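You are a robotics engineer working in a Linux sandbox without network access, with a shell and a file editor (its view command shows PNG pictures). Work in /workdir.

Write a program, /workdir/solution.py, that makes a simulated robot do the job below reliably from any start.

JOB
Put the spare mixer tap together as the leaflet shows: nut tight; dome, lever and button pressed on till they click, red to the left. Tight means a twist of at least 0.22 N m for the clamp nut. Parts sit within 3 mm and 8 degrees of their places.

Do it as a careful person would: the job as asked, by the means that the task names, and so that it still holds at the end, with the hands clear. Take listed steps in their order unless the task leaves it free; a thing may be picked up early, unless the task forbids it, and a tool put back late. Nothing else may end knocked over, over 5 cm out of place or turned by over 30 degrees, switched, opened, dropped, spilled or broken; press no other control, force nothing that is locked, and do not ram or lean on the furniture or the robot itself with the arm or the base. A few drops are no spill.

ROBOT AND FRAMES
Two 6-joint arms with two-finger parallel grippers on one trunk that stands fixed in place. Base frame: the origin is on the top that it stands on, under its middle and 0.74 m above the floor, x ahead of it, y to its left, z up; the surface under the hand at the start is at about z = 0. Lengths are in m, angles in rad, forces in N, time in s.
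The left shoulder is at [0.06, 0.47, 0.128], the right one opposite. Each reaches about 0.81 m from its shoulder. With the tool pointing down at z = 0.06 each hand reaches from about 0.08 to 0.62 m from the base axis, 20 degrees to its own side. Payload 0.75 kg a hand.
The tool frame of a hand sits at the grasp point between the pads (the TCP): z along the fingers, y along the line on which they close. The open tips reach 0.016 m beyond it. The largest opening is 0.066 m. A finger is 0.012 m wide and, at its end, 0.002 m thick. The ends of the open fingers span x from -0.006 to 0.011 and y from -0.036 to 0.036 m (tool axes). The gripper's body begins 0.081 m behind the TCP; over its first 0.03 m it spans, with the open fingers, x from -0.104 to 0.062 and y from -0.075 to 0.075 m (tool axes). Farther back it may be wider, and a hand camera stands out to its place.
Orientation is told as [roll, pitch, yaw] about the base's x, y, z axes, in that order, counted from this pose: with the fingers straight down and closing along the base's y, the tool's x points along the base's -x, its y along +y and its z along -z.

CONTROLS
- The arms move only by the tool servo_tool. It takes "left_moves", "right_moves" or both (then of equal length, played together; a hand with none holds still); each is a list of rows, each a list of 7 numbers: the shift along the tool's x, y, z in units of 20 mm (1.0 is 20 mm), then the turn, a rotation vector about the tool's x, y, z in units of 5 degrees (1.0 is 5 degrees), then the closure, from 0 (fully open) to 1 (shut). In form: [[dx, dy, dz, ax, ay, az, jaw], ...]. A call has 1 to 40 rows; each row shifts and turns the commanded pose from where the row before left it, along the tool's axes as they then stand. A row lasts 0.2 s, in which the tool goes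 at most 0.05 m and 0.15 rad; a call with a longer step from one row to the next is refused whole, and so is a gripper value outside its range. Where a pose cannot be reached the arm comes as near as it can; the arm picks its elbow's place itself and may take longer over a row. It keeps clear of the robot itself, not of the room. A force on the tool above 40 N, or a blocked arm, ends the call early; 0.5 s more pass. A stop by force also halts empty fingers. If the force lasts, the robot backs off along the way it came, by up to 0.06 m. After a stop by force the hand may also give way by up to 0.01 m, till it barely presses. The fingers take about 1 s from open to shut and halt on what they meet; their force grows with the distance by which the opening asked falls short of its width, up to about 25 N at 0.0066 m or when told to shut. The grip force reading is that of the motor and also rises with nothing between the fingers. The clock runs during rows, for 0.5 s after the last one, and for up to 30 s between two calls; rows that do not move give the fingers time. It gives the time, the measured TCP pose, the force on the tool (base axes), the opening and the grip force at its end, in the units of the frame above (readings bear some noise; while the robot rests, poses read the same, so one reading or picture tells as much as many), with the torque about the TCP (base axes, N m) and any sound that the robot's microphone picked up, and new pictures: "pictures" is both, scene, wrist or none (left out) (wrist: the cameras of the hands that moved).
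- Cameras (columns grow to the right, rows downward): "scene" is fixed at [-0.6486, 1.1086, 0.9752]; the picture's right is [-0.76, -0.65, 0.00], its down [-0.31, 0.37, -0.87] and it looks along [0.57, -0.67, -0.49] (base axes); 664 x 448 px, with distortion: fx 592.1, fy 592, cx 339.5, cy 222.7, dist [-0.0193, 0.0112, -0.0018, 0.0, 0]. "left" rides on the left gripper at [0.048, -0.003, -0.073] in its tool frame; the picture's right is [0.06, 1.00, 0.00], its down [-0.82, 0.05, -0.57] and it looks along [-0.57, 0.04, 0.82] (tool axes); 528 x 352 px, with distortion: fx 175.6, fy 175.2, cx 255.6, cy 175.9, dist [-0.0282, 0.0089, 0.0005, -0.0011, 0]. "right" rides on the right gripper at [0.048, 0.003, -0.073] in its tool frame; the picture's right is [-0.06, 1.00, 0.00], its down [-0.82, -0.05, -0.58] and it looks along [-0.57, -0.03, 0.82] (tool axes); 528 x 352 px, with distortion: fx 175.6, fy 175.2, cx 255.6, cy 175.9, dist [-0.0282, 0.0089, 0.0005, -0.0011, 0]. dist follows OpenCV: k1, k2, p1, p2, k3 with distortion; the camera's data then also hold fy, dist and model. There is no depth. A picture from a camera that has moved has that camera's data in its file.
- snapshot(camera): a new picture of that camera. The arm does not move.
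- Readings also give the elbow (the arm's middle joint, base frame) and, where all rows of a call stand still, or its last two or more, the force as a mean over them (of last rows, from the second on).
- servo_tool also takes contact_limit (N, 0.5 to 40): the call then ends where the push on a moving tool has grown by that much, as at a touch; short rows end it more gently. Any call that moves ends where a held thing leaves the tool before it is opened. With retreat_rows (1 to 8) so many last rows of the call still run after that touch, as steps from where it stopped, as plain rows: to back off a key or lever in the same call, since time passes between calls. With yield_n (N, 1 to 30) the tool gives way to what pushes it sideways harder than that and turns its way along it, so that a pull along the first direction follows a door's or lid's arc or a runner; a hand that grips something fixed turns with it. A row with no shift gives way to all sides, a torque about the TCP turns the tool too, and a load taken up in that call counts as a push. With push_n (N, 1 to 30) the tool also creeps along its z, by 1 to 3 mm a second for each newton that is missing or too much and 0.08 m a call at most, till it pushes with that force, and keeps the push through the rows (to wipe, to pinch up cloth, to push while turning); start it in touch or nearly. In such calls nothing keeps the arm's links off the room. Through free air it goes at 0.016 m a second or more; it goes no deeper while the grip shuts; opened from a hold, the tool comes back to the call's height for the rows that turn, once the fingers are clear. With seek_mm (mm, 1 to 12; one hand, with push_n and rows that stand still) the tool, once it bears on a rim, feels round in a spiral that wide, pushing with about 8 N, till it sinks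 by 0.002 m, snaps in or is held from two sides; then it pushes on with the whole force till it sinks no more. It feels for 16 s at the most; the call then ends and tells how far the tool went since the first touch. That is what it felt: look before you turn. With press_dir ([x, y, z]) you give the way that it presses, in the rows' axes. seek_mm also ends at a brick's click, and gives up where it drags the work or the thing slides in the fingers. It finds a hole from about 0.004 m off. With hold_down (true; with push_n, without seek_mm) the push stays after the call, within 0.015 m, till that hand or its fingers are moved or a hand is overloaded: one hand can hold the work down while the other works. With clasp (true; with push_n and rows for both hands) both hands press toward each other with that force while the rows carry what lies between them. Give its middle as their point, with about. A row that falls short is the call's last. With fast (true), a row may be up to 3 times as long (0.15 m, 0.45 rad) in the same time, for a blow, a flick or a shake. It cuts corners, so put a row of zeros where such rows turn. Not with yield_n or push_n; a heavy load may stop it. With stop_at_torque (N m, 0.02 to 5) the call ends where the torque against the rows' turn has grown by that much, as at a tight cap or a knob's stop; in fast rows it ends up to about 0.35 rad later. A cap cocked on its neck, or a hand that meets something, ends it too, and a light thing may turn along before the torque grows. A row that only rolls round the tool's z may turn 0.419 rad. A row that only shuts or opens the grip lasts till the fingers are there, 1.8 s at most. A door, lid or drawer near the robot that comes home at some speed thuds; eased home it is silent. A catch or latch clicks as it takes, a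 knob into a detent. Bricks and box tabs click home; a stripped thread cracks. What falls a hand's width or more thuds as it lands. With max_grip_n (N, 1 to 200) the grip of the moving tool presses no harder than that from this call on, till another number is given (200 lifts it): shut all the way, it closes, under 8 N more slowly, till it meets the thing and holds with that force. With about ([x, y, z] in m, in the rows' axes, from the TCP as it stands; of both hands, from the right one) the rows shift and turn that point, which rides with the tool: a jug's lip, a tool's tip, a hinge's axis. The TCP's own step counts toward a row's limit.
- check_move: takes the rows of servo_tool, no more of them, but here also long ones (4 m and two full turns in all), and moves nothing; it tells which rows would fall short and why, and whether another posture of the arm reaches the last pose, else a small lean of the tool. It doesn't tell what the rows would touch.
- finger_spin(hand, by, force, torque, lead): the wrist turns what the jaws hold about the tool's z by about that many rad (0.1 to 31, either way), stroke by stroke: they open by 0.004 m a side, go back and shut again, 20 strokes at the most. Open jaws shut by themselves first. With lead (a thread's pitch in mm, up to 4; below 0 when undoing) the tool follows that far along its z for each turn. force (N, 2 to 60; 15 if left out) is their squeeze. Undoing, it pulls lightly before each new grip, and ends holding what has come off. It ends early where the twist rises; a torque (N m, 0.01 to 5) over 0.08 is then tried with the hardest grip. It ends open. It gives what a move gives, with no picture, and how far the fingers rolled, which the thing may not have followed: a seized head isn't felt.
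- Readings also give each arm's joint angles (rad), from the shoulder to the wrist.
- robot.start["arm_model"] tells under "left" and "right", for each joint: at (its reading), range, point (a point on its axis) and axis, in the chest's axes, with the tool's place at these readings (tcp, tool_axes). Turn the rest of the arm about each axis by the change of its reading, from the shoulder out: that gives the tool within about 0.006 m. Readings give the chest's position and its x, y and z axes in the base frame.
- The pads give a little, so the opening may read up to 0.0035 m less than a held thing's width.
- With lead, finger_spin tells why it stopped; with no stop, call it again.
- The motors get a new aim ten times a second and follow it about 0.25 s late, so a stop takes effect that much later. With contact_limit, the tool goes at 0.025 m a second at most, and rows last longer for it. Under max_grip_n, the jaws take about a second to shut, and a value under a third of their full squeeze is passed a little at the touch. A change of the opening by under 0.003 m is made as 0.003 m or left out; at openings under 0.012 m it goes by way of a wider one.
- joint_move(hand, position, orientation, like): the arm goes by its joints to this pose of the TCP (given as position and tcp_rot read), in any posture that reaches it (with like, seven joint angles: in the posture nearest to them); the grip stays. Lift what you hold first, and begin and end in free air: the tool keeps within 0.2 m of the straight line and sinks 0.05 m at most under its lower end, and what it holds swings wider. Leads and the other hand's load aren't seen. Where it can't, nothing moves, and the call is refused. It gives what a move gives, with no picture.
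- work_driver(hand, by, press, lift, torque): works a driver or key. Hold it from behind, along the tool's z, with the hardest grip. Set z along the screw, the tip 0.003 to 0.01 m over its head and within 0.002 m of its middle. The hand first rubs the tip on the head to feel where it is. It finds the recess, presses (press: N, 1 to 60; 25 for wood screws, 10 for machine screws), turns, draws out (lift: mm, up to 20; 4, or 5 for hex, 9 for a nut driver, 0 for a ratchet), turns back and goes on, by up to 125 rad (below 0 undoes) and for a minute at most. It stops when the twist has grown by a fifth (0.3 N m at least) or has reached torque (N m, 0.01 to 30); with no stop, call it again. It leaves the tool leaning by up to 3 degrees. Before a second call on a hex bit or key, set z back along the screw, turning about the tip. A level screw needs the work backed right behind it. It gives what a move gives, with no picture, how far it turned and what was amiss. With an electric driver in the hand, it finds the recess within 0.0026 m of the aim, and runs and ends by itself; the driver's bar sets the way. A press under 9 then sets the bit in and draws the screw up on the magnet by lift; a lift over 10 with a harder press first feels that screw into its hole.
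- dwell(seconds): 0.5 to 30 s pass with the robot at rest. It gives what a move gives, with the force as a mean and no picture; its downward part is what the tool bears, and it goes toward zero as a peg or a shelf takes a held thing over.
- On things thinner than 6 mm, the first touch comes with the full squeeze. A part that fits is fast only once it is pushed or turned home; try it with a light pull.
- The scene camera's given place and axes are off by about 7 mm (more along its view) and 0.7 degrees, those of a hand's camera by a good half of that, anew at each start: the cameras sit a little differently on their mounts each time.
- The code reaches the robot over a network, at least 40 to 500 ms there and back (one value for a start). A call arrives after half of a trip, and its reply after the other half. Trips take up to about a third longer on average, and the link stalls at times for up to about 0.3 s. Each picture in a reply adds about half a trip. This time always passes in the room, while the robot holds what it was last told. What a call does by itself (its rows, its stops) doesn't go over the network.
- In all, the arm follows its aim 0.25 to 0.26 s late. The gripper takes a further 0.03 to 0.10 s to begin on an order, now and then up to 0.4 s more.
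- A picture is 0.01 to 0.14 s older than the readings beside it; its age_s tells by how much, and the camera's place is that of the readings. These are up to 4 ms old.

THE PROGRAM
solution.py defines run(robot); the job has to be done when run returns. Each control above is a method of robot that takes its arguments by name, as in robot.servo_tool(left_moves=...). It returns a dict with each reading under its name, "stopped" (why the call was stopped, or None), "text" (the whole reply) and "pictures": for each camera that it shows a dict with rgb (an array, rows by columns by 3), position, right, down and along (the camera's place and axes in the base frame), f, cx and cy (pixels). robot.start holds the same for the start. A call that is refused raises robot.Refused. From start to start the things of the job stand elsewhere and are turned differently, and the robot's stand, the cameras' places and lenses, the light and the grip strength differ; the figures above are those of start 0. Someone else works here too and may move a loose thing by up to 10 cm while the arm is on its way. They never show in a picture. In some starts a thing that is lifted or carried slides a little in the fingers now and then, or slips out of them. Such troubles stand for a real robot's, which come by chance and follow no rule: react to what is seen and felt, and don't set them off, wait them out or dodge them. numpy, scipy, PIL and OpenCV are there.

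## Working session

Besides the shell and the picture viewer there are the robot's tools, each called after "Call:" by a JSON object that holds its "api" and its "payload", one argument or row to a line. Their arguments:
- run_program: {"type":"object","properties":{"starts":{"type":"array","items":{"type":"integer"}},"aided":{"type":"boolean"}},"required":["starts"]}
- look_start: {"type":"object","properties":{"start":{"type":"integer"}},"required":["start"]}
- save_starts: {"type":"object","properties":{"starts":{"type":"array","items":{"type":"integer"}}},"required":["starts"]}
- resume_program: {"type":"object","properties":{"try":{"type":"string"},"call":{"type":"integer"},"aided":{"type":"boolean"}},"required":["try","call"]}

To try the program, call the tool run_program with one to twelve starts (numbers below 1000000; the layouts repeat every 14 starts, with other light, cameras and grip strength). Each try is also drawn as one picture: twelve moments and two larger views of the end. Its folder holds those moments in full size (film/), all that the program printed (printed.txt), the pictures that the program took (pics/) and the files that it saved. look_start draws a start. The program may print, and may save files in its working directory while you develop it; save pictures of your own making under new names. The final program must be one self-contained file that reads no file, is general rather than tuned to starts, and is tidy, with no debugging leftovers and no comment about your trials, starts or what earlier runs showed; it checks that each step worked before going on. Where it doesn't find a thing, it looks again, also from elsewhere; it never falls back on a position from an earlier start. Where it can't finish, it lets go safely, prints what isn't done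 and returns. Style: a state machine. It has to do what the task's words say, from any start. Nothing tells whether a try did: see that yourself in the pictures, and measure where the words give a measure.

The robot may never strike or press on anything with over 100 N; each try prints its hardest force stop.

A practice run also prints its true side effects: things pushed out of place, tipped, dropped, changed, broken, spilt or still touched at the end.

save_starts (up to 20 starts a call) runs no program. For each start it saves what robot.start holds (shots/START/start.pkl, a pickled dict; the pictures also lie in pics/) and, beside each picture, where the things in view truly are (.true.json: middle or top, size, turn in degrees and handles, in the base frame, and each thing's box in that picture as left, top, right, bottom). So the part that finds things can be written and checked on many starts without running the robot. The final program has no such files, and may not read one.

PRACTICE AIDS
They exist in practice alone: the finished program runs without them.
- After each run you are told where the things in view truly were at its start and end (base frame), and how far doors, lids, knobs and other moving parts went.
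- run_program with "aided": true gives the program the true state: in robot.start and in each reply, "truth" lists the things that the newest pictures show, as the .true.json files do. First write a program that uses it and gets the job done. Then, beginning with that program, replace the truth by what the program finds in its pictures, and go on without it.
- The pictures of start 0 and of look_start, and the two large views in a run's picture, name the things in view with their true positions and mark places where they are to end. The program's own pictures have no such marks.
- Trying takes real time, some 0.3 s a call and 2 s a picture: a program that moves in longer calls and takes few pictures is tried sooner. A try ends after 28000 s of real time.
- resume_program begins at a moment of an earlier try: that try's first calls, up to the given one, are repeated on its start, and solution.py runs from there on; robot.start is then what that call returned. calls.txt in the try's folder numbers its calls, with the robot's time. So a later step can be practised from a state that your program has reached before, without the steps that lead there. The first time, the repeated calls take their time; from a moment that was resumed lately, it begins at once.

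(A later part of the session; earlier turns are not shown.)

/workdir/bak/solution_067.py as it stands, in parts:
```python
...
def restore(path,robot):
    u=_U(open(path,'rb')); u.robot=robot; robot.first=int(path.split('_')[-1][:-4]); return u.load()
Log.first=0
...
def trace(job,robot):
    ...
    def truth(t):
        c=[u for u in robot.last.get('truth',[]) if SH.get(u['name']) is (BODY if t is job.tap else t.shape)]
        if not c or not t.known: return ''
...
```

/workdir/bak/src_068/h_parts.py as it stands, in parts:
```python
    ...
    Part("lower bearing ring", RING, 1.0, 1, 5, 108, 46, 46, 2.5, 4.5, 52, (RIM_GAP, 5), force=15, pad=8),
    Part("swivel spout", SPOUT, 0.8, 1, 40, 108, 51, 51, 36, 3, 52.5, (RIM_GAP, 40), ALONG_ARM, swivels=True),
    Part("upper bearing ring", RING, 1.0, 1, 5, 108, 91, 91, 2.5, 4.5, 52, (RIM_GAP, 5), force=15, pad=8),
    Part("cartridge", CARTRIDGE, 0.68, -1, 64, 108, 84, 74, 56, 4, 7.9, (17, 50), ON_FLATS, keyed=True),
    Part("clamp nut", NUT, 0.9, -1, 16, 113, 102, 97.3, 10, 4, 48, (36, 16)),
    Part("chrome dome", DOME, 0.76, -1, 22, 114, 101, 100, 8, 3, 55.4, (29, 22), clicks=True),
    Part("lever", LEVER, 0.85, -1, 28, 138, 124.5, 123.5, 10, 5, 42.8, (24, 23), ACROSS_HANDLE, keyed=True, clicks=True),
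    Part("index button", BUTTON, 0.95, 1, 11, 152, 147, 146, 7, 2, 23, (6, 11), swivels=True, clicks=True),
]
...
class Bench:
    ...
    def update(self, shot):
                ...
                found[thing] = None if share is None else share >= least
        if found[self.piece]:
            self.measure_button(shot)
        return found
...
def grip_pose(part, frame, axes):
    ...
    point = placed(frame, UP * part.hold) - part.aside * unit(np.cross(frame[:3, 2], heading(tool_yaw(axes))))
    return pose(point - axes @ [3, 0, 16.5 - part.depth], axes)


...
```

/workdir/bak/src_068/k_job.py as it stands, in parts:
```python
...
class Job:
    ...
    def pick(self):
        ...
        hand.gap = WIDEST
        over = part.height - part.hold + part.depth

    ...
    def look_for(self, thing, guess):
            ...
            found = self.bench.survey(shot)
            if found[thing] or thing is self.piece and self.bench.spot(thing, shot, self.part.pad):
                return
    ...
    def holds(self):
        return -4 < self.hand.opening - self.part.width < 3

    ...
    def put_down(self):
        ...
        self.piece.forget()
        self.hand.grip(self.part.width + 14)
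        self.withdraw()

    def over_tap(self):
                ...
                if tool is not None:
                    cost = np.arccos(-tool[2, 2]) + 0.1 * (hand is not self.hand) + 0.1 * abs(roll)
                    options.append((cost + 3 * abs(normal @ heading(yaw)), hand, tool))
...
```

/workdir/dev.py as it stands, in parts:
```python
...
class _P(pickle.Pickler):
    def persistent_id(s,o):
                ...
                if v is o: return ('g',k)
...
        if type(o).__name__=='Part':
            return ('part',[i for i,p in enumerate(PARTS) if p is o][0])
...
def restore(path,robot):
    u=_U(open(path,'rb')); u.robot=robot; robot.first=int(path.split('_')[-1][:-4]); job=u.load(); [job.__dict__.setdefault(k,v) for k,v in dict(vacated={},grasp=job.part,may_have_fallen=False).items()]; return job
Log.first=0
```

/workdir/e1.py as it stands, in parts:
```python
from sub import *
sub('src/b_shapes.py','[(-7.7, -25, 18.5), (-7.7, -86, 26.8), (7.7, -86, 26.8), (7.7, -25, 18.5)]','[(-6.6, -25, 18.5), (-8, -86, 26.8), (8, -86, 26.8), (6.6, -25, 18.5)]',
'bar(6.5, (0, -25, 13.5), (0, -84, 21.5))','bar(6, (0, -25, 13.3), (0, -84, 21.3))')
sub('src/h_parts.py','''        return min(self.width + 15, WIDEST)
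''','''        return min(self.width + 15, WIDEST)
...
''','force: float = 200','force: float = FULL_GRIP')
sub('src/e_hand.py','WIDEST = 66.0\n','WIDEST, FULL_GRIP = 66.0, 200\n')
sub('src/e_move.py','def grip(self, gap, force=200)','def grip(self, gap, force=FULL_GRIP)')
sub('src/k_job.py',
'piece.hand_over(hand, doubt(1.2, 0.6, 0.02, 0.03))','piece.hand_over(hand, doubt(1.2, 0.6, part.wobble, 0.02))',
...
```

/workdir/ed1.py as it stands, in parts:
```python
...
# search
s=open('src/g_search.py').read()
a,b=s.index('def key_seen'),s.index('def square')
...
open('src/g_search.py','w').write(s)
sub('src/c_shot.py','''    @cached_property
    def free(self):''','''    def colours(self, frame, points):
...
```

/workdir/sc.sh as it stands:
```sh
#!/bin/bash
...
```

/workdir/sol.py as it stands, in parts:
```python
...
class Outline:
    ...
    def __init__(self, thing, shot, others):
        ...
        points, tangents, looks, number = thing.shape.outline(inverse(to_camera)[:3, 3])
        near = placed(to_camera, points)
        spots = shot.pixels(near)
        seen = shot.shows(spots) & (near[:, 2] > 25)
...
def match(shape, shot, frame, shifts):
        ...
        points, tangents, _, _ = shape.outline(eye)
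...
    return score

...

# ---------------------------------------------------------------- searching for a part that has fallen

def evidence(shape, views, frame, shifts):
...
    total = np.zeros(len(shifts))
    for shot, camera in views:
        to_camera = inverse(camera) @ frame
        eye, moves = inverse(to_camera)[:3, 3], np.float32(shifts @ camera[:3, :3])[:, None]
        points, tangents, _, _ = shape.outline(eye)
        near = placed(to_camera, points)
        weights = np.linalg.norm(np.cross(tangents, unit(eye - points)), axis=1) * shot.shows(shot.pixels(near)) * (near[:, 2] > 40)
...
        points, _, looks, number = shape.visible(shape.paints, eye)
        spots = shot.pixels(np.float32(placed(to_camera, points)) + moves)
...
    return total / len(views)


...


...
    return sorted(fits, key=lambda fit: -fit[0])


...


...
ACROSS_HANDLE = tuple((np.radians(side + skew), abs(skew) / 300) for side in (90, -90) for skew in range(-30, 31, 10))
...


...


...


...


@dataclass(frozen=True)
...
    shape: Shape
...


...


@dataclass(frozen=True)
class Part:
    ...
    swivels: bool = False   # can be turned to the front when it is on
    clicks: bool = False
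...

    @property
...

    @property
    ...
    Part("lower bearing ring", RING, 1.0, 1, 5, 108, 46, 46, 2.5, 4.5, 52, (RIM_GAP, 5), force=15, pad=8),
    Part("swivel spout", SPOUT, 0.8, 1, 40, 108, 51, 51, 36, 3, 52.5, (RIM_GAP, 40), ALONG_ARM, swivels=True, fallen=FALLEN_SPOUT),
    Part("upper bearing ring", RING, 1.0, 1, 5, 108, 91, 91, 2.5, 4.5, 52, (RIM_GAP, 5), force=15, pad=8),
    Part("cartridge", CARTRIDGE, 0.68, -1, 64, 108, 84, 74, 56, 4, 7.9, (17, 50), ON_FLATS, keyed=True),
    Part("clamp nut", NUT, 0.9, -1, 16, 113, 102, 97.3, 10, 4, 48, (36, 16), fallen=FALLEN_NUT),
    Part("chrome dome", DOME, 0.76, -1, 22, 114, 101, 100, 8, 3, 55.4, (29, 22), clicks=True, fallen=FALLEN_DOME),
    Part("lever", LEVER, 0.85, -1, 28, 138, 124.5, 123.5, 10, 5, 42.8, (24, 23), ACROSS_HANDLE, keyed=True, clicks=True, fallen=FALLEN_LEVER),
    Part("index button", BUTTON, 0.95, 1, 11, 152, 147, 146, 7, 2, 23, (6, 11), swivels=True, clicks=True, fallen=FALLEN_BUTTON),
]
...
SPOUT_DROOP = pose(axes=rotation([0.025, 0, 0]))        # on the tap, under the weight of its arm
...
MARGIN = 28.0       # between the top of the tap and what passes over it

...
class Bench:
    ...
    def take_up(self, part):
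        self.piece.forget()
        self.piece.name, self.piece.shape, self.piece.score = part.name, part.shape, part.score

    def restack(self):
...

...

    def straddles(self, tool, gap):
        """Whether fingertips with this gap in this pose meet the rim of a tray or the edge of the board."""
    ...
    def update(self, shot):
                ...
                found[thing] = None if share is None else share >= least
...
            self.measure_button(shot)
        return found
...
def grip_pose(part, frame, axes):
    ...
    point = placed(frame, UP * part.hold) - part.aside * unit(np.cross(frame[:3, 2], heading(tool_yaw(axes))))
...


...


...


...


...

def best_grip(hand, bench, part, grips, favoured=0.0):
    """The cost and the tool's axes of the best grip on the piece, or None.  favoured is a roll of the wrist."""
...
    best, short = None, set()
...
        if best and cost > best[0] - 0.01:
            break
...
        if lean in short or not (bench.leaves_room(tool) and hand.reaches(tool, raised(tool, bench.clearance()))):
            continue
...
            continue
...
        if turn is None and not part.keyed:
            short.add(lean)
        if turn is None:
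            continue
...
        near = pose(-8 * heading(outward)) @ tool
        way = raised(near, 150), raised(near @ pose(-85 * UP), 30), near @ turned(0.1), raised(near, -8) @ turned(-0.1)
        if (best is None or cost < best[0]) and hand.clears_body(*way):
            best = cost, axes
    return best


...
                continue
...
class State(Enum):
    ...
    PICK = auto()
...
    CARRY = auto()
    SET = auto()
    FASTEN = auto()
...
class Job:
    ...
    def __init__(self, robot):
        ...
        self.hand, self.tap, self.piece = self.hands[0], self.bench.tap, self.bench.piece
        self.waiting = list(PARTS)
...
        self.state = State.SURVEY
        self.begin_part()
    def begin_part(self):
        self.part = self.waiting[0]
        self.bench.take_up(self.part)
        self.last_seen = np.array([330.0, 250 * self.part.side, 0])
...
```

View /workdir/v/f8.png

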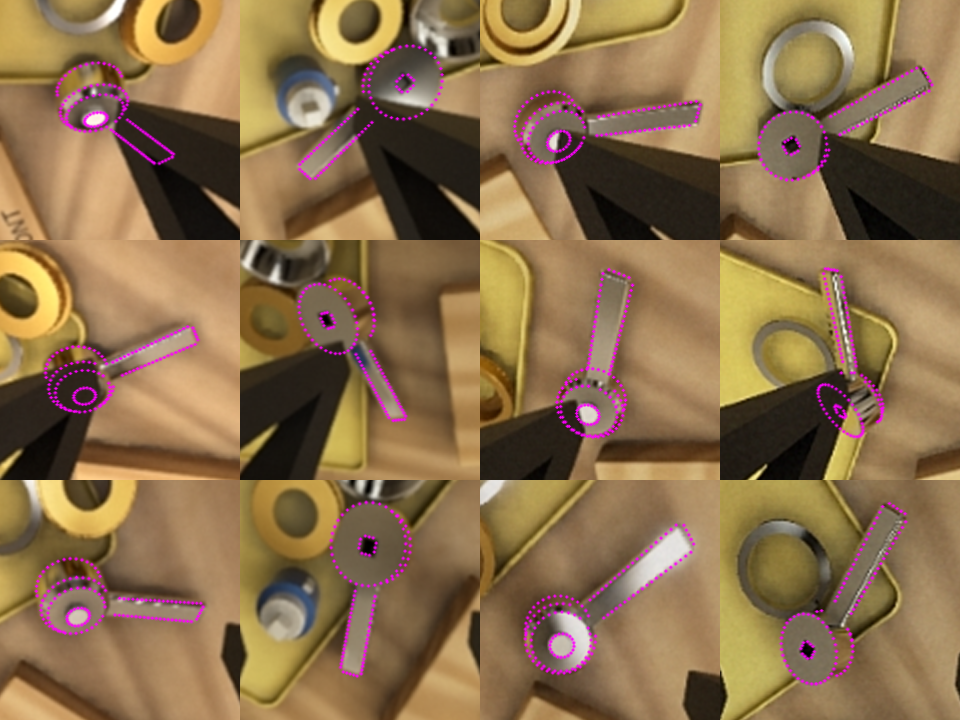

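```bash
cd /workdir && python3 - <<'E'
from sub import *
open('src/g_tumble.py','w').write('''# ---------------------------------------------------------------- searching for a part that has fallen

def evidence(shape, views, frame, shifts):
    """Like match, but over several pictures, each with its camera, and the higher the more of them a pose explains."""
    total = np.zeros(len(shifts))
    for shot, camera in views:
        to_camera = inverse(camera) @ frame
        eye, moves = inverse(to_camera)[:3, 3], np.float32(shifts @ camera[:3, :3])[:, None]
        points, tangents, _, _ = shape.outline(eye)
        near = placed(to_camera, points)
        weights = np.linalg.norm(np.cross(tangents, unit(eye - points)), axis=1) * shot.shows(shot.pixels(near)) * (near[:, 2] > 40)
        total += (shot.runs_along(near, tangents @ to_camera[:3, :3].T, moves) - 0.2) @ weights * 2 / len(shape.points)
        points, _, looks, number = shape.visible(shape.paints, eye)
        spots = shot.pixels(np.float32(placed(to_camera, points)) + moves)
        for paint in set(number):
            total += 0.3 * sample(shot.evidence(looks[number == paint][0]), spots[:, number == paint]).mean(1) / len(set(number))
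    return total / len(views)


def best_shift(shape, views, frame, shifts, penalties=0.0):
    scores = evidence(shape, views, frame, shifts) - penalties
    return scores.max(), pose(shifts[scores.argmax()]) @ frame


def ranked(fits):
    return sorted(fits, key=lambda fit: -fit[0])


def first_guesses(shape, attitude, views, floor, places):
    """The best few poses of a shape that lies in an attitude, turned in any way, within 50 mm of one of some places."""
    centre, cell, guesses = shape.centre, square(48.3, 30), []
    arms = (shape.points - centre) @ attitude.T
    for place in places:
        shifts = place + cell + UP * (floor(place + cell)[:, None] - arms[:, 2].min())
        for yaw in np.arange(0, 2 * np.pi, 9 / np.abs(arms).max()):
            frame = pose(shifts.mean(0)) @ turned(yaw) @ pose(-attitude @ centre, attitude)
            guesses.append(best_shift(shape, views[-1:], frame, shifts - shifts.mean(0)))
    rays = [(frame, placed(frame, centre) - views[-1][1][:3, 3]) for _, frame in ranked(guesses)[:16]]
    return ranked(best_shift(shape, views, frame, np.outer(range(-10, 31, 5), ray / ray[2])) for frame, ray in rays)[:3]


def polish(shape, views, floor, frame):
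    """The score and the pose to which a random search leads from a frame.  The shape should touch the floor."""
    random, centre, best = np.random.default_rng(0), shape.centre, (-np.inf, frame)
    for scale in np.geomspace(1, 0.1, 100):
        trial = best[1] @ pose(centre, rotation(0.25 * scale * random.random() * random.normal(size=3))) @ pose(-centre)
        shifts, points = 4 * scale * random.normal(size=(60, 3)), placed(trial, shape.points)
        gaps = (points[:, 2] - floor(points)).min() + shifts[:, 2]
        best = ranked([best, best_shift(shape, views, trial, shifts, 0.002 * np.maximum(gaps, -10 * (gaps + 3)))])[0]
    return best


def search_fallen(shape, attitudes, views, floor, places):
    """The scores and poses, best first, of a shape that lies in about one of some attitudes near one of some places."""
    return ranked(polish(shape, views, floor, frame) for attitude in attitudes
                  for _, frame in first_guesses(shape, attitude, views, floor, places * [1, 1, 0]))


''')
sub('src/c_shot.py','''    @cached_property
    def chances(self):''','''    def runs_along(self, points, tangents, shifts):
        """From -1 to 1 for each shift and point, all in the camera's frame, how well an edge there follows its tangent."""
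        along = self.pixels(points + 0.01 * tangents) - self.pixels(points)
        angles = 2 * np.arctan2(along[:, 1], along[:, 0]).astype(np.float32)
        grain = sample(self.grain, self.pixels(np.float32(points) + shifts))
        return grain[..., 0] * np.cos(angles) + grain[..., 1] * np.sin(angles)

    @cached_property
    def chances(self):''')
between('src/g_search.py','''        near = placed(to_camera, points)
        along''','    return score','''        score += shot.runs_along(placed(to_camera, points), tangents @ to_camera[:3, :3].T, shifts).sum(1) / max(len(points), 1)
''')
sub('src/b_shapes.py','''    @property
    def points(self):''','''    @cached_property
    def points(self):''')
sub('src/e_hand.py','''        return self.joints_for(goal, seed)
''','''        joints = self.chain.solve(goal, seed) if lean_of(goal) > 0.8 else None
        if joints is not None:      # of the wrist's two ways to a level pose, always the same one
            seed = wrap(joints + (joints[4] < 0) * np.array([0, 0, 0, np.pi, -2 * joints[4], np.pi]))
        return self.joints_for(goal, seed)
''','''    def stance(self''','''    def strain(self, *goals):
        """How far the wrist has to twist for these poses; infinite if one is out of reach or leaves it straight."""
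        postures = [self.posture(goal) for goal in goals]
        if any(joints is None or joints[2] < 0.6 or joints[4] < 0.4 for joints in postures) or np.ptp(postures, axis=0).max() > 1:
            return np.inf
        return np.abs(postures)[:, 3:].max()

    def stance(self''')
sub('src/a_geom.py','''def wrap(angle):''','''def lean_of(tool):
    return np.pi - tilt_of(tool)


def wrap(angle):''')
sub('src/h_parts.py','''

@dataclass(frozen=True)
class Part:''','''UPRIGHT, UPSIDE_DOWN = np.eye(3), rotation([0, np.pi, 0])
ON_SIDES = [rotation([0, side * np.pi / 2, 0]) for side in (-1, 1)]


def tipped(angle, attitude):
    return rotation([angle, 0, 0]) @ attitude


def foot_grips(depth, angles):
    """Poses of the tool that hold a part by its foot."""
    leans = [rotation(UP * angle) @ rotation([0, lean, 0]) for angle in np.radians(angles) for lean in np.radians([-30, -15, 0, 15, 30])]
    return [pose(UP * depth - axes @ PADS, axes) for axes in leans]


def flank_grips(middle):
    """Poses of the tool that hold something round, whose axis is the z of a frame, from any side."""
    level = [tool_axes(yaw, np.pi / 2 + lean) @ rotation(UP * roll)
             for yaw in np.radians(np.arange(0, 360, 15)) for lean in (-0.35, 0, 0.35) for roll in (0, np.pi)]
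    return [middle @ pose(-axes @ (PADS - 5 * UP), axes) for axes in level]


@dataclass(frozen=True)
class Fallen:
    """How a part is found and held when it has fallen over."""
    shape: Shape
    score: float            # the least evidence that counts as a sighting
    attitudes: list         # in which it comes to lie
    grips: list             # poses of the tool in the part's frame
    width: float            # the opening in these grips


FALLEN_SPOUT = Fallen(WHOLE_SPOUT, 0.24, [UPRIGHT, tipped(0.8, UPRIGHT), UPSIDE_DOWN, *ON_SIDES],
                      flank_grips(SPOUT.tubes[1].frame @ pose(32 * UP)), 20)
FALLEN_NUT = Fallen(WHOLE_NUT, 0.55, [tipped(0.2, UPRIGHT), tipped(0.2, UPSIDE_DOWN)], foot_grips(6, range(0, 360, 30)), 53)
FALLEN_DOME = Fallen(WHOLE_DOME, 0.4, FALLEN_NUT.attitudes, foot_grips(7, range(0, 360, 30)), 55.4)
FALLEN_LEVER = Fallen(WHOLE_LEVER, 0.4, [UPRIGHT, tipped(0.3, UPSIDE_DOWN), tipped(-0.3, UPSIDE_DOWN)], foot_grips(6, (0, 180)), 42.8)
FALLEN_BUTTON = Fallen(WHOLE_BUTTON, 0.5, [UPRIGHT, UPSIDE_DOWN, ON_SIDES[0]],
                       foot_grips(5, range(0, 360, 30)) + flank_grips(pose(-3 * UP)), 23)


@dataclass(frozen=True)
class Part:''','''    clicks: bool = False

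    @property
    def approach(self):
        """The opening with which the fingers go round it."""
        return min(self.width + 15, WIDEST)
''','''    clicks: bool = False
    fallen: Fallen = None

    @property
    def over(self):
        """How far its top stands over the fingertips in the grip."""
        return self.height - self.hold + self.depth
''','ALONG_ARM, swivels=True)','ALONG_ARM, swivels=True, fallen=FALLEN_SPOUT)','(36, 16)),','(36, 16), fallen=FALLEN_NUT),',
'(29, 22), clicks=True)','(29, 22), clicks=True, fallen=FALLEN_DOME)','keyed=True, clicks=True)','keyed=True, clicks=True, fallen=FALLEN_LEVER)',
'swivels=True, clicks=True)','swivels=True, clicks=True, fallen=FALLEN_BUTTON)',
'''    def straddles(self''','''    def clears_floor(self, tool, gap):
        """Whether a gripper with this gap keeps its fingertips off what is under them, and its body well off."""
        tips = placed(tool, [(x, side * (gap / 2 + 2), 17) for x in (-6, 11) for side in (-1, 1)])
        body = placed(tool, [(x, y, -81) for x in (-104, 62) for y in (-75, 75)])
        return (tips[:, 2] > self.floor(tips)).all() and body[:, 2].min() > BOARD_TOP + 5

    def straddles(self''',
'''        if found[self.piece]:
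            self.measure_button(shot)''','''        if found[self.piece] and self.piece.parent in (None, self.tap, shot.hand):
            self.measure_button(shot)''',
'''    return pose(point - axes @ [3, 0, 16.5 - part.depth], axes)
''','''    return pose(point - axes @ (PADS - part.depth * UP), axes)


def backed_off(tool, over, gap):
    """A gripping tool, with a part's top so far over its tips, drawn up and then back till there is a gap."""
    return raised(tool, over + np.clip(gap, -over, 15)) @ pose(-UP * max(gap - 15, 0))


def wide_of(width):
    """The opening with which the fingers go round something."""
    return min(width + 15, WIDEST)


def is_slanted(part, frame):
    return part.fallen is not None and tilt_of(frame) > 0.12
''')
between('src/h_parts.py','def best_grip',None,'''def best_grip(hand, bench, part, grips, favoured=0.0):
    """The cost and the tool's axes of the best grip on the piece, or None.  favoured is a roll of the wrist."""
    frame, slanted = bench.piece.pose(), is_slanted(part, bench.piece.pose())
    frame = frame if slanted else pose(frame[:3, 3]) @ turned(yaw_of(frame))
    outward, options = hand.outward(frame[:3, 3]), []
    for lean in LEANS:
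        for angle, cost in grips:
            axes = frame[:3, :3] @ tool_axes(angle, lean)
            options.append((max(lean, lean_of(axes)) + cost + 0.05 * abs(wrap(tool_yaw(axes) - outward - favoured)), axes, lean))
    best, short = None, set()
    for cost, axes, lean in sorted(options, key=lambda option: option[0]):
        if best and cost > best[0] - 0.01:
            break
        tool = grip_pose(part, frame, axes)
        if lean in short or not (bench.leaves_room(tool) and hand.reaches(tool, raised(tool, bench.clearance()))):
            continue
        if slanted and not (bench.clears_floor(tool, wide_of(part.width)) and hand.strain(tool, tool @ pose(-100 * UP)) < np.inf):
            continue
        turn = best_turn(hand, bench, part, inverse(tool) @ frame, 0.63)
        if turn is None and not part.keyed:
            short.add(lean)
        if turn is None:
            continue
        cost += turn[0] + bench.straddles(tool, wide_of(part.width))
        near = pose(-8 * heading(outward)) @ tool
        way = raised(near, 150), raised(near @ pose(-85 * UP), 30), near @ turned(0.1), raised(near, -8) @ turned(-0.1)
        if (best is None or cost < best[0]) and hand.clears_body(*way):
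            best = cost, axes
    return best


def best_meeting(giver, taker, bench, part, held):
    """Where a hand that holds a fallen part so can pass it on: the part's pose and the taker's axes there, or None."""
    for lean in LEANS:
        options = []
        for angle, cost in part.grips:
            grip = grip_pose(part, pose(), tool_axes(angle, lean))
            crossed = abs((held @ grip)[1, 1]) < 0.26 and (held @ grip)[2, 2] < 0.25
            if not crossed or best_turn(taker, bench, part, inverse(grip), 0.63) is None:
                continue
            for slant in (0, np.pi / 4, np.pi / 2):
                for roll in np.radians(np.arange(0, 360, 30)):
                    tool = pose(MEETING, tool_axes(giver.sign * np.pi / 2, slant)) @ turned(roll)
                    frame = tool @ inverse(grip)
                    strain = max(giver.strain(frame @ inverse(held)), taker.strain(tool, frame @ backed_off(grip, part.over, 80)))
                    if strain < 2.7 and placed(frame, part.fallen.shape.points)[:, 2].min() > bench.clearance() + 30:
                        options.append((strain + cost + abs((held @ grip)[1, 1]), frame, tool))
        for _, frame, tool in sorted(options, key=lambda option: option[0])[:4]:
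            if giver.clears_body(frame @ inverse(held)) and taker.clears_body(tool @ pose(-100 * UP)):
                return frame, tool[:3, :3]
    return None


def best_fallen_grip(hands, bench, part):
    """The hand and the grip with which a fallen piece is lifted so that it can be passed on, or None."""
    frame, options = bench.piece.pose(), []
    for hand in hands:
        for grip in part.fallen.grips:
            tool = frame @ grip
            if lean_of(tool) < 0.8 and bench.leaves_room(tool) and bench.clears_floor(tool, wide_of(part.fallen.width)):
                strain = hand.strain(tool, tool @ pose(-100 * UP), raised(tool, bench.clearance()))
                options.append((lean_of(tool) + 0.15 * strain + bench.straddles(tool, wide_of(part.fallen.width)), hand, grip))
    for cost, hand, grip in sorted(options, key=lambda option: option[0])[:12]:
        if cost < np.inf and hand.clears_body(raised(frame @ grip, 150), frame @ grip):
            if best_meeting(hand, hands[hand is hands[0]], bench, part, inverse(grip)):
                return hand, grip
    return None


''')
sub('src/h_parts.py','''MARGIN = 28.0 ''','''MEETING = np.array([300.0, 0.0, 290.0])        # where one hand passes a part to the other
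MARGIN = 28.0 ''')
sub('src/a_geom.py','''

def rotation(vector):''','''PADS = np.array([3.0, 0.0, 16.5])       # and that between the ends of the pads


def rotation(vector):''')
k='src/k_job.py'
sub(k,'''    CARRY = auto()
''','''    LIFT_FALLEN = auto()
    HAND_OVER = auto()
    CARRY = auto()
''','''        self.waiting = list(PARTS)
''','''        self.waiting = list(PARTS)
        self.vacated = {}           # for each hand, a level place from which it has taken a part
''','''        self.picked_at = None
        self.fastened = False
''','''        self.grasp = self.part      # or self.part.fallen, while the piece is held as it fell
        self.picked_at = None
        self.fastened = self.may_have_fallen = False
''','''        self.piece.forget()
        try:
            self.look_for(self.piece, self.last_seen)''','''        self.bench.take_up(self.part)
        try:
            self.look_for(self.piece, self.last_seen)''','''            self.troubles += 3
''','''            self.troubles += 3
            self.may_have_fallen = True
''','''            self.find_key()
        return State.PICK
''','''            self.find_key()
        return State.PICK if self.piece.shape is self.part.shape else State.LIFT_FALLEN
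''','thing is self.piece and self.bench.spot(thing, shot, self.part.pad):','thing is self.piece and self.spot_piece(shot):',
'''            if self.carries < 2:
                return State.CARRY
''','''            if self.carries < 2:
                return State.CARRY if self.grasp is self.part else State.HAND_OVER
''','''        if piece.parent is hand:
            piece.forget()
''','''        self.may_have_fallen |= piece.parent is not None
        if piece.parent is hand:
            piece.forget()
''','return -4 < self.hand.opening - self.part.width < 3','return -4 < self.hand.opening - self.grasp.width < 3',
'''        self.hand.grip(self.part.width + 14)
        self.withdraw()''','''        self.hand.grip(self.grasp.width + 14)
        self.withdraw()''','cost = np.arccos(-tool[2, 2]) +','cost = lean_of(tool) +',
'''    def settle(self):''','''    def spot_piece(self, shot):
        """Searches a picture for the piece.  If it may have fallen, finds out from close by how it lies."""
        piece, fallen, bench = self.piece, self.part.fallen, self.bench
        upright = bench.spot(piece, shot, self.part.pad)
        if not (fallen and self.may_have_fallen):
            return upright
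        shape, score, frame = fallen.shape, fallen.score, piece.pose() if upright else None
        if not upright:
            places = self.hand.pose()[:3, 3] + square(100, 3)
            score, frame = search_fallen(shape, fallen.attitudes, [(shot, self.hand.camera())], bench.floor, places)[0]
        views = self.views_of(placed(frame, shape.centre)) if score > 0.8 * fallen.score else []
        if len(views) < 2:
            return upright
        fits = search_fallen(shape, fallen.attitudes, views, bench.floor, placed(frame, [shape.centre]))
        score, frame = max(fits, key=lambda fit: fit[0] * (1.15 if upright and tilt_of(fit[1]) < 0.35 else 1))
        if score < fallen.score or upright and tilt_of(frame) * np.ptp(shape.points[:, 1]) < 18:
            return upright
        piece.put(frame, doubt(3, 3, 0.1, 0.06))
        piece.shape = self.part.shape if tilt_of(frame) < 1 else shape
        bench.update(views[-1][0])
        return True

    def settle(self):''',
'''    def holds(self):''','''    def way_in(self, axes):
        """The tool's pose for each gap between the fingertips and the top of the piece."""
        part, piece = self.part, self.piece
        if not is_slanted(part, piece.pose()):
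            return lambda gap: backed_off(grip_pose(part, piece.pose(), axes), part.over, gap)
        grip = inverse(piece.pose()) @ grip_pose(part, piece.pose(), axes)
        return lambda gap: piece.pose() @ backed_off(grip, part.over, gap)

    def close_in(self, goal, grasp, *needed):
        """Takes the fingers the last of the way round the piece, and shuts them."""
        hand, self.grasp = self.hand, grasp
        hand.move(goal(12), pace=10)
        self.look(*needed)
        hand.gap = wide_of(grasp.width)
        hand.move(goal(4), pace=4, onward=True)
        hand.home_in(goal(-np.inf), 2.5 if self.part.pad else 1.2)
        self.look()
        hand.grip(0, self.part.force)

    def lift(self):
        self.feel()
        self.picked_at, self.carries = self.hand.pose(), 0
        self.hand.move(raised(self.picked_at, 7), pace=3)
        self.hand.move(raised(self.picked_at, 45), pace=10, onward=True)
        self.piece.loosen(doubt(0.3, 0.3, self.part.wobble, 0.005))

    def holds(self):''')
between(k,'''        over = part.height - part.hold''','    def carry(self):','''        goal = self.way_in(axes)
        self.travel(goal(100))
        self.look(piece)
        hand.move(goal(45))
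        self.look(piece)
        if part.pad and tilt_of(piece.pose()) < 0.1:
            self.settle()
        if part.shape is SEAL:
            axes = self.free_seal()
            goal = self.way_in(axes)
        self.close_in(goal, part, piece)
        upright = pose(piece.pose()[:3, 3]) @ turned(yaw_of(piece.pose()))
        if not part.pad and not self.may_have_fallen:
            self.vacated[hand] = upright[:3, 3]
        if part.shape is SEAL:
            piece.put(inverse(grip_pose(part, upright, axes)) @ upright, doubt(2, 2, 0.06), hand)
        else:
            piece.hand_over(hand, doubt(1.2, 0.6, part.wobble + 0.05 * is_slanted(part, piece.pose()), 0.02))
        self.lift()
        self.look(piece)
        return State.CARRY

    def lift_fallen(self):
        piece, plan = self.piece, best_fallen_grip(self.hands, self.bench, self.part)
        if plan is None:
            raise Trouble("no hand can lift it as it lies")
        hand, grip = plan

        def goal(gap):
            return piece.pose() @ grip @ pose(-UP * max(gap + 17, 0))

        self.use(hand)
        hand.gap = WIDEST
        self.travel(goal(80))
        self.look()
        hand.move(goal(40))
        self.look()
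        self.close_in(goal, self.part.fallen)
        piece.hand_over(hand, doubt(2, 2, 0.08, 0.08))
        self.lift()
        self.look()
        return State.HAND_OVER

    def hand_over(self):
        """Holds the fallen piece up to the other hand, which takes it by its top."""
        part, piece, giver = self.part, self.piece, self.hand
        taker = self.hands[giver is self.hands[0]]
        self.carries += 1
        plan = best_meeting(giver, taker, self.bench, part, piece.local())
        if plan is None:
            raise Trouble("the hands cannot meet")
        frame, axes = plan
        self.travel(giver.stance(MEETING + (0, 130 * giver.sign, -50)))
        giver.move(frame @ inverse(piece.local()))
        self.feel()
        piece.shape, taker.gap, self.hand = part.shape, WIDEST, taker
        piece.loosen(doubt(2, 2, 0.05, 0.05))
        try:
            goal = self.way_in(axes)
            for gap in (80, 45, 25):
                taker.move(goal(gap), pace=20)
                self.look(piece)
            self.close_in(goal, part, piece)
            self.feel()
            piece.hand_over(taker, doubt(1.2, 1, 0.03, 0.03))
        finally:
            holder, self.hand = piece.parent, taker if piece.parent is giver else giver
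            self.grasp = part if holder is taker else part.fallen
            try:
                self.hand.grip(WIDEST)
                self.hand.move(self.hand.pose() @ pose(-70 * UP), pace=10)
            finally:
                self.use(holder)
        self.park()
        place, held = self.vacated.get(taker, self.last_seen), inverse(piece.local())
        self.picked_at, self.carries = pose(place) @ turned(taker.outward(place) - tool_yaw(held)) @ held, 0
        self.look(piece)
        return State.CARRY

''')
sub('x5.py',"    o0=Bench.spot_on_tap","""    s1=g['search_fallen']
    def search_fallen(shape,a,V,*b):
        r=s1(shape,a,V,*b); p('fallen',len(V),[(round(float(s),2),*map(int,placed(f,shape.centre)),int(np.degrees(tilt_of(f)))) for s,f in r[:9:2]]); return r
    g['search_fallen']=search_fallen
    o0=Bench.spot_on_tap""","'lean %.0f roll %.0f'%(","'lean %.0f roll %.0f'%(")
sub('dev.py',"        if type(o).__name__=='Part':","        if type(o).__name__=='Fallen': return ('g',[k for k,v in globals().items() if v is o][0])\n        if type(o).__name__=='Part':",
"return u.load()","job=u.load(); [job.__dict__.setdefault(k,v) for k,v in dict(vacated={},grasp=job.part,may_have_fallen=False).items()]; return job")
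sub('x5.py',"if SH.get(u['name']) is (BODY if t is job.tap else t.shape)]","if SH.get(u['name']) is (BODY if t is job.tap else job.part.shape)]",
"        e=difference(t.pose(),truth_pose(u))*DEG\n","""        if u.get('tilt',0)>12 and job.part.fallen: return 'centre err %s tilt %.0f true %s'%((placed(t.pose(),job.part.fallen.shape.centre)-np.array(u['centre'])*1e3).round(1),np.degrees(tilt_of(t.pose())),u['tilt'])
        e=difference(t.pose(),truth_pose(u))*DEG
""")
open('x9.py','w').write('''# ---- dev: rescue the scattered parts, and put each down upright
def run(robot):
    robot=Log(robot); d='/workdir/runs/068_start%d'%START; L=pickle.load(open(d+'/log.pkl','rb'))
    job=restore(d+'/ck_%03d.pkl'%(len(L)-1),robot); T={}
    for e in L[-40:]: T.update({SH.get(t['name']) and id(SH[t['name']]):t for t in e[2].get('truth',[])})
    job.vacated={job.hands[0]:np.array([385.,330,4]),job.hands[1]:np.array([290.,-330,4])}; todo=list(WHICH)
    def nxt():
        job.waiting=[PARTS[todo.pop(0)]]; job.begin_part(); job.may_have_fallen=True; job.state=State.FIND
        job.last_seen=np.array(T[id(job.part.shape)]['centre'])*1e3+[35,-25,0]
    def stop(job):
        if job.state in (State.SET,State.GIVE_UP) or job.troubles>3:
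            if job.state is State.SET:
                job.hand.move(job.holding_at(job.part.rim+14),pace=6); job.look(); job.put_down(); job.vacated[job.hand]=job.vacated[job.hand]+[-70,0,0]
            if not todo: return True
            nxt()
    nxt(); globals()['STOP']=stop
    try: trace(job,robot)
    except Exception: print(traceback.format_exc()); builtins.print(traceback.format_exc()[-300:])
    finally: robot.save()
''')
open('sc.sh','w').write('''#!/bin/bash
printf "START=%s\\nWHICH=%s\\n" "$1" "$2" > /workdir/r.py; /workdir/build.sh /workdir/dev.py /workdir/x5.py /workdir/x9.py /workdir/r.py
''')
E
chmod +x sc.sh; ./sc.sh 7 "[3,9]"; python3 -m pyflakes sol.py 2>/dev/null; python3 -c "import sol; print(sol.WHOLE_SPOUT.centre)"
```

```text
[  0.         -62.06530238  27.        ]
```

Call:
{"api": "resume_program", "payload": {
  "try": "068_start7",
  "call": 164,
  "aided": true
}}

```text
start 7: the program ran to its end; ended at 634 s after 123 calls; force stops 0; side effects: none; picture: runs/074_start7/film.png
truly, at the start (base frame, m): tap body middle [0.318, -0.013, 0.054], turned -67.0 degrees; base seal middle [0.254, 0.185, 0.014], turned -94.0 degrees; chrome plinth middle [0.242, -0.21, 0.009], turned -90.0 degrees; bearing ring middle [0.342, 0.18, 0.015], turned -94.0 degrees; swivel spout middle [0.38, 0.266, 0.033], turned -94.0 degrees; bearing ring middle [0.43, 0.175, 0.015], turned -94.0 degrees; tap cartridge middle [0.417, -0.298, 0.036], turned -90.0 degrees; clamp nut middle [0.33, -0.21, 0.012], turned -90.0 degrees; chrome dome middle [0.418, -0.21, 0.015], turned -90.0 degrees; tap lever middle [0.283, -0.298, 0.018], turned -90.0 degrees; index button middle [0.24, 0.275, 0.01], turned -94.0 degrees; green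 tray middle [0.345, 0.224, 0.013], turned -94.0 degrees; yellow tray middle [0.331, -0.254, 0.006], turned -90.0 degrees; tap leaflet middle [0.61, 0.004, 0.133], turned -91.0 degrees
truly, at the end (base frame, m): tap body middle [0.318, -0.013, 0.054], turned -67.0 degrees; base seal middle [0.255, 0.186, 0.014], turned -93.0 degrees; chrome plinth middle [0.244, -0.213, 0.009], turned -91.0 degrees; swivel spout middle [0.311, -0.383, 0.025], turned 27.0 degrees; bearing ring middle [0.432, 0.178, 0.015], turned -96.0 degrees; tap cartridge middle [0.385, -0.266, 0.036], turned -87.0 degrees; clamp nut middle [0.193, -0.196, 0.02], turned -93.0 degrees; chrome dome middle [0.379, -0.188, 0.015], turned -95.0 degrees; tap lever middle [0.204, -0.127, 0.013], turned -131.0 degrees; index button middle [0.219, -0.332, 0.01], turned 27.0 degrees; yellow tray middle [0.331, -0.254, 0.006], turned -90.0 degrees; green tray middle [0.346, 0.225, 0.013], turned -93.0 degrees; yellow tea towel middle [0.288, -0.587, 0.028], its own corners [[0.285, -0.63, 0.001], [0.256, -0.708, 0.001], [0.338, -0.592, 0.001], [0.333, -0.453, 0.001]], 19% lying open
```

```bash
cd /workdir && ls && ls src && wc -l src/*.py && cat lg.sh sc.sh res.sh sm.sh build.sh && ls runs/074_start7 | head -50
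```

```text
a2.py
an1.py
b2.py
ba1.py
ba2.py
bak
base.py
bias.py
build.sh
crop.py
d1.py
d2.py
d2.sh
d3.py
dev.py
e1.py
e2.py
e3.py
ed.py
ed1.py
ef.py
em.py
f1.py
f2.py
f3.py
f4.py
f5.py
f6.py
fing.py
fitp.py
kin.py
kp.py
lagp.py
lg.sh
looks_lever.pkl
mk.sh
mont.py
ov.py
p1.py
pics
plot.py
probe.py
r.py
r1.py
rawpic.py
replay.py
res.sh
runs
sc.sh
seal.sh
shots
sm.sh
sol.py
solution.py
src
start0
starts.pkl
sub.py
sysid.py
t1.py
t10.py
t11.py
t12.py
t13.py
t14.py
t15.py
t16.py
t17.py
t18.py
t19.py
t2.py
t20.py
t21.py
t22.py
t23.py
t24.py
t25.py
t26.py
t27.py
t28.py
t29.py
t3.py
t30.py
t31.py
t32.py
t33.py
t34.py
t35.py
t4.py
t5.py
t6.py
t7.py
t8.py
t9.py
tile.py
v
v1.py
x1.py
x2.py
x3.py
x4.py
x5.py
x6.py
x7.py
x8.py
x9.py
y.py
y038.py
a_geom.py
b_shapes.py
c_shot.py
d_belief.py
e_hand.py
e_move.py
f_track.py
g_search.py
g_tumble.py
h_parts.py
k_job.py
   111 src/a_geom.py
   220 src/b_shapes.py
   152 src/c_shot.py
   105 src/d_belief.py
   153 src/e_hand.py
   126 src/e_move.py
   122 src/f_track.py
    85 src/g_search.py
    58 src/g_tumble.py
   363 src/h_parts.py
   660 src/k_job.py
  2155 total
#!/bin/bash
# lg.sh run from to : compact log
awk -v a=$2 -v b=$3 '{ if ($1+0>0 || $1=="0") n=$1 } n>=a && n<=b' runs/$1/log.txt | sed 's/ | body err.*//; s/ t=[0-9]* */ /; s/step //; s/green:/g/; s/yellow:/y/; s/  */ /g; s/; the commanded.*//; s/ | *$//' | cut -c1-${4:-150}
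#!/bin/bash
printf "START=%s\nWHICH=%s\n" "$1" "$2" > /workdir/r.py; /workdir/build.sh /workdir/dev.py /workdir/x5.py /workdir/x9.py /workdir/r.py
#!/bin/bash
# res.sh run call "stop expression in job"
printf "RESUME='/workdir/runs/%s/ck_%03d.pkl'\nSTOP=lambda job: %s\n" "$1" "$2" "${3:-False}" > /workdir/r.py
/workdir/build.sh /workdir/dev.py /workdir/x5.py /workdir/r.py
#!/bin/bash
# summary of runs: sm.sh 059
for d in /workdir/runs/$1_start*; do echo "## ${d##*start}: $(grep '== END' $d/log.txt | cut -d' ' -f1,2,5,6) | $(awk '/ == /{n=$1} /^[a-zT]/{print n": "$0}' $d/log.txt | sed 's/stopped in row [0-9]* //; s/; the commanded.*//; s/ where it should be//' | cut -c1-90 | head -${2:-6} | tr '\n' ';')"; done
#!/bin/bash
# build.sh [extra files]: sol.py = library, solution.py = library + extras
cat /workdir/src/*.py > /workdir/sol.py
cat /workdir/sol.py "$@" > /workdir/solution.py
calls.txt
ck_164.pkl
ck_176.pkl
ck_192.pkl
ck_217.pkl
ck_227.pkl
ck_239.pkl
ck_255.pkl
ck_276.pkl
film
film.png
log.pkl
log.txt
o_167.jpg
o_170.jpg
o_173.jpg
o_176.jpg
o_181.jpg
o_183.jpg
o_185.jpg
o_188.jpg
o_192.jpg
o_198.jpg
o_200.jpg
o_202.jpg
o_204.jpg
o_211.jpg
o_217.jpg
o_219.jpg
o_221.jpg
o_230.jpg
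o_233.jpg
o_236.jpg
o_239.jpg
o_244.jpg
o_246.jpg
o_248.jpg
o_251.jpg
o_255.jpg
o_261.jpg
o_263.jpg
o_265.jpg
o_267.jpg
o_270.jpg
o_276.jpg
o_278.jpg
o_280.jpg
pics
printed.txt
solution.py
```

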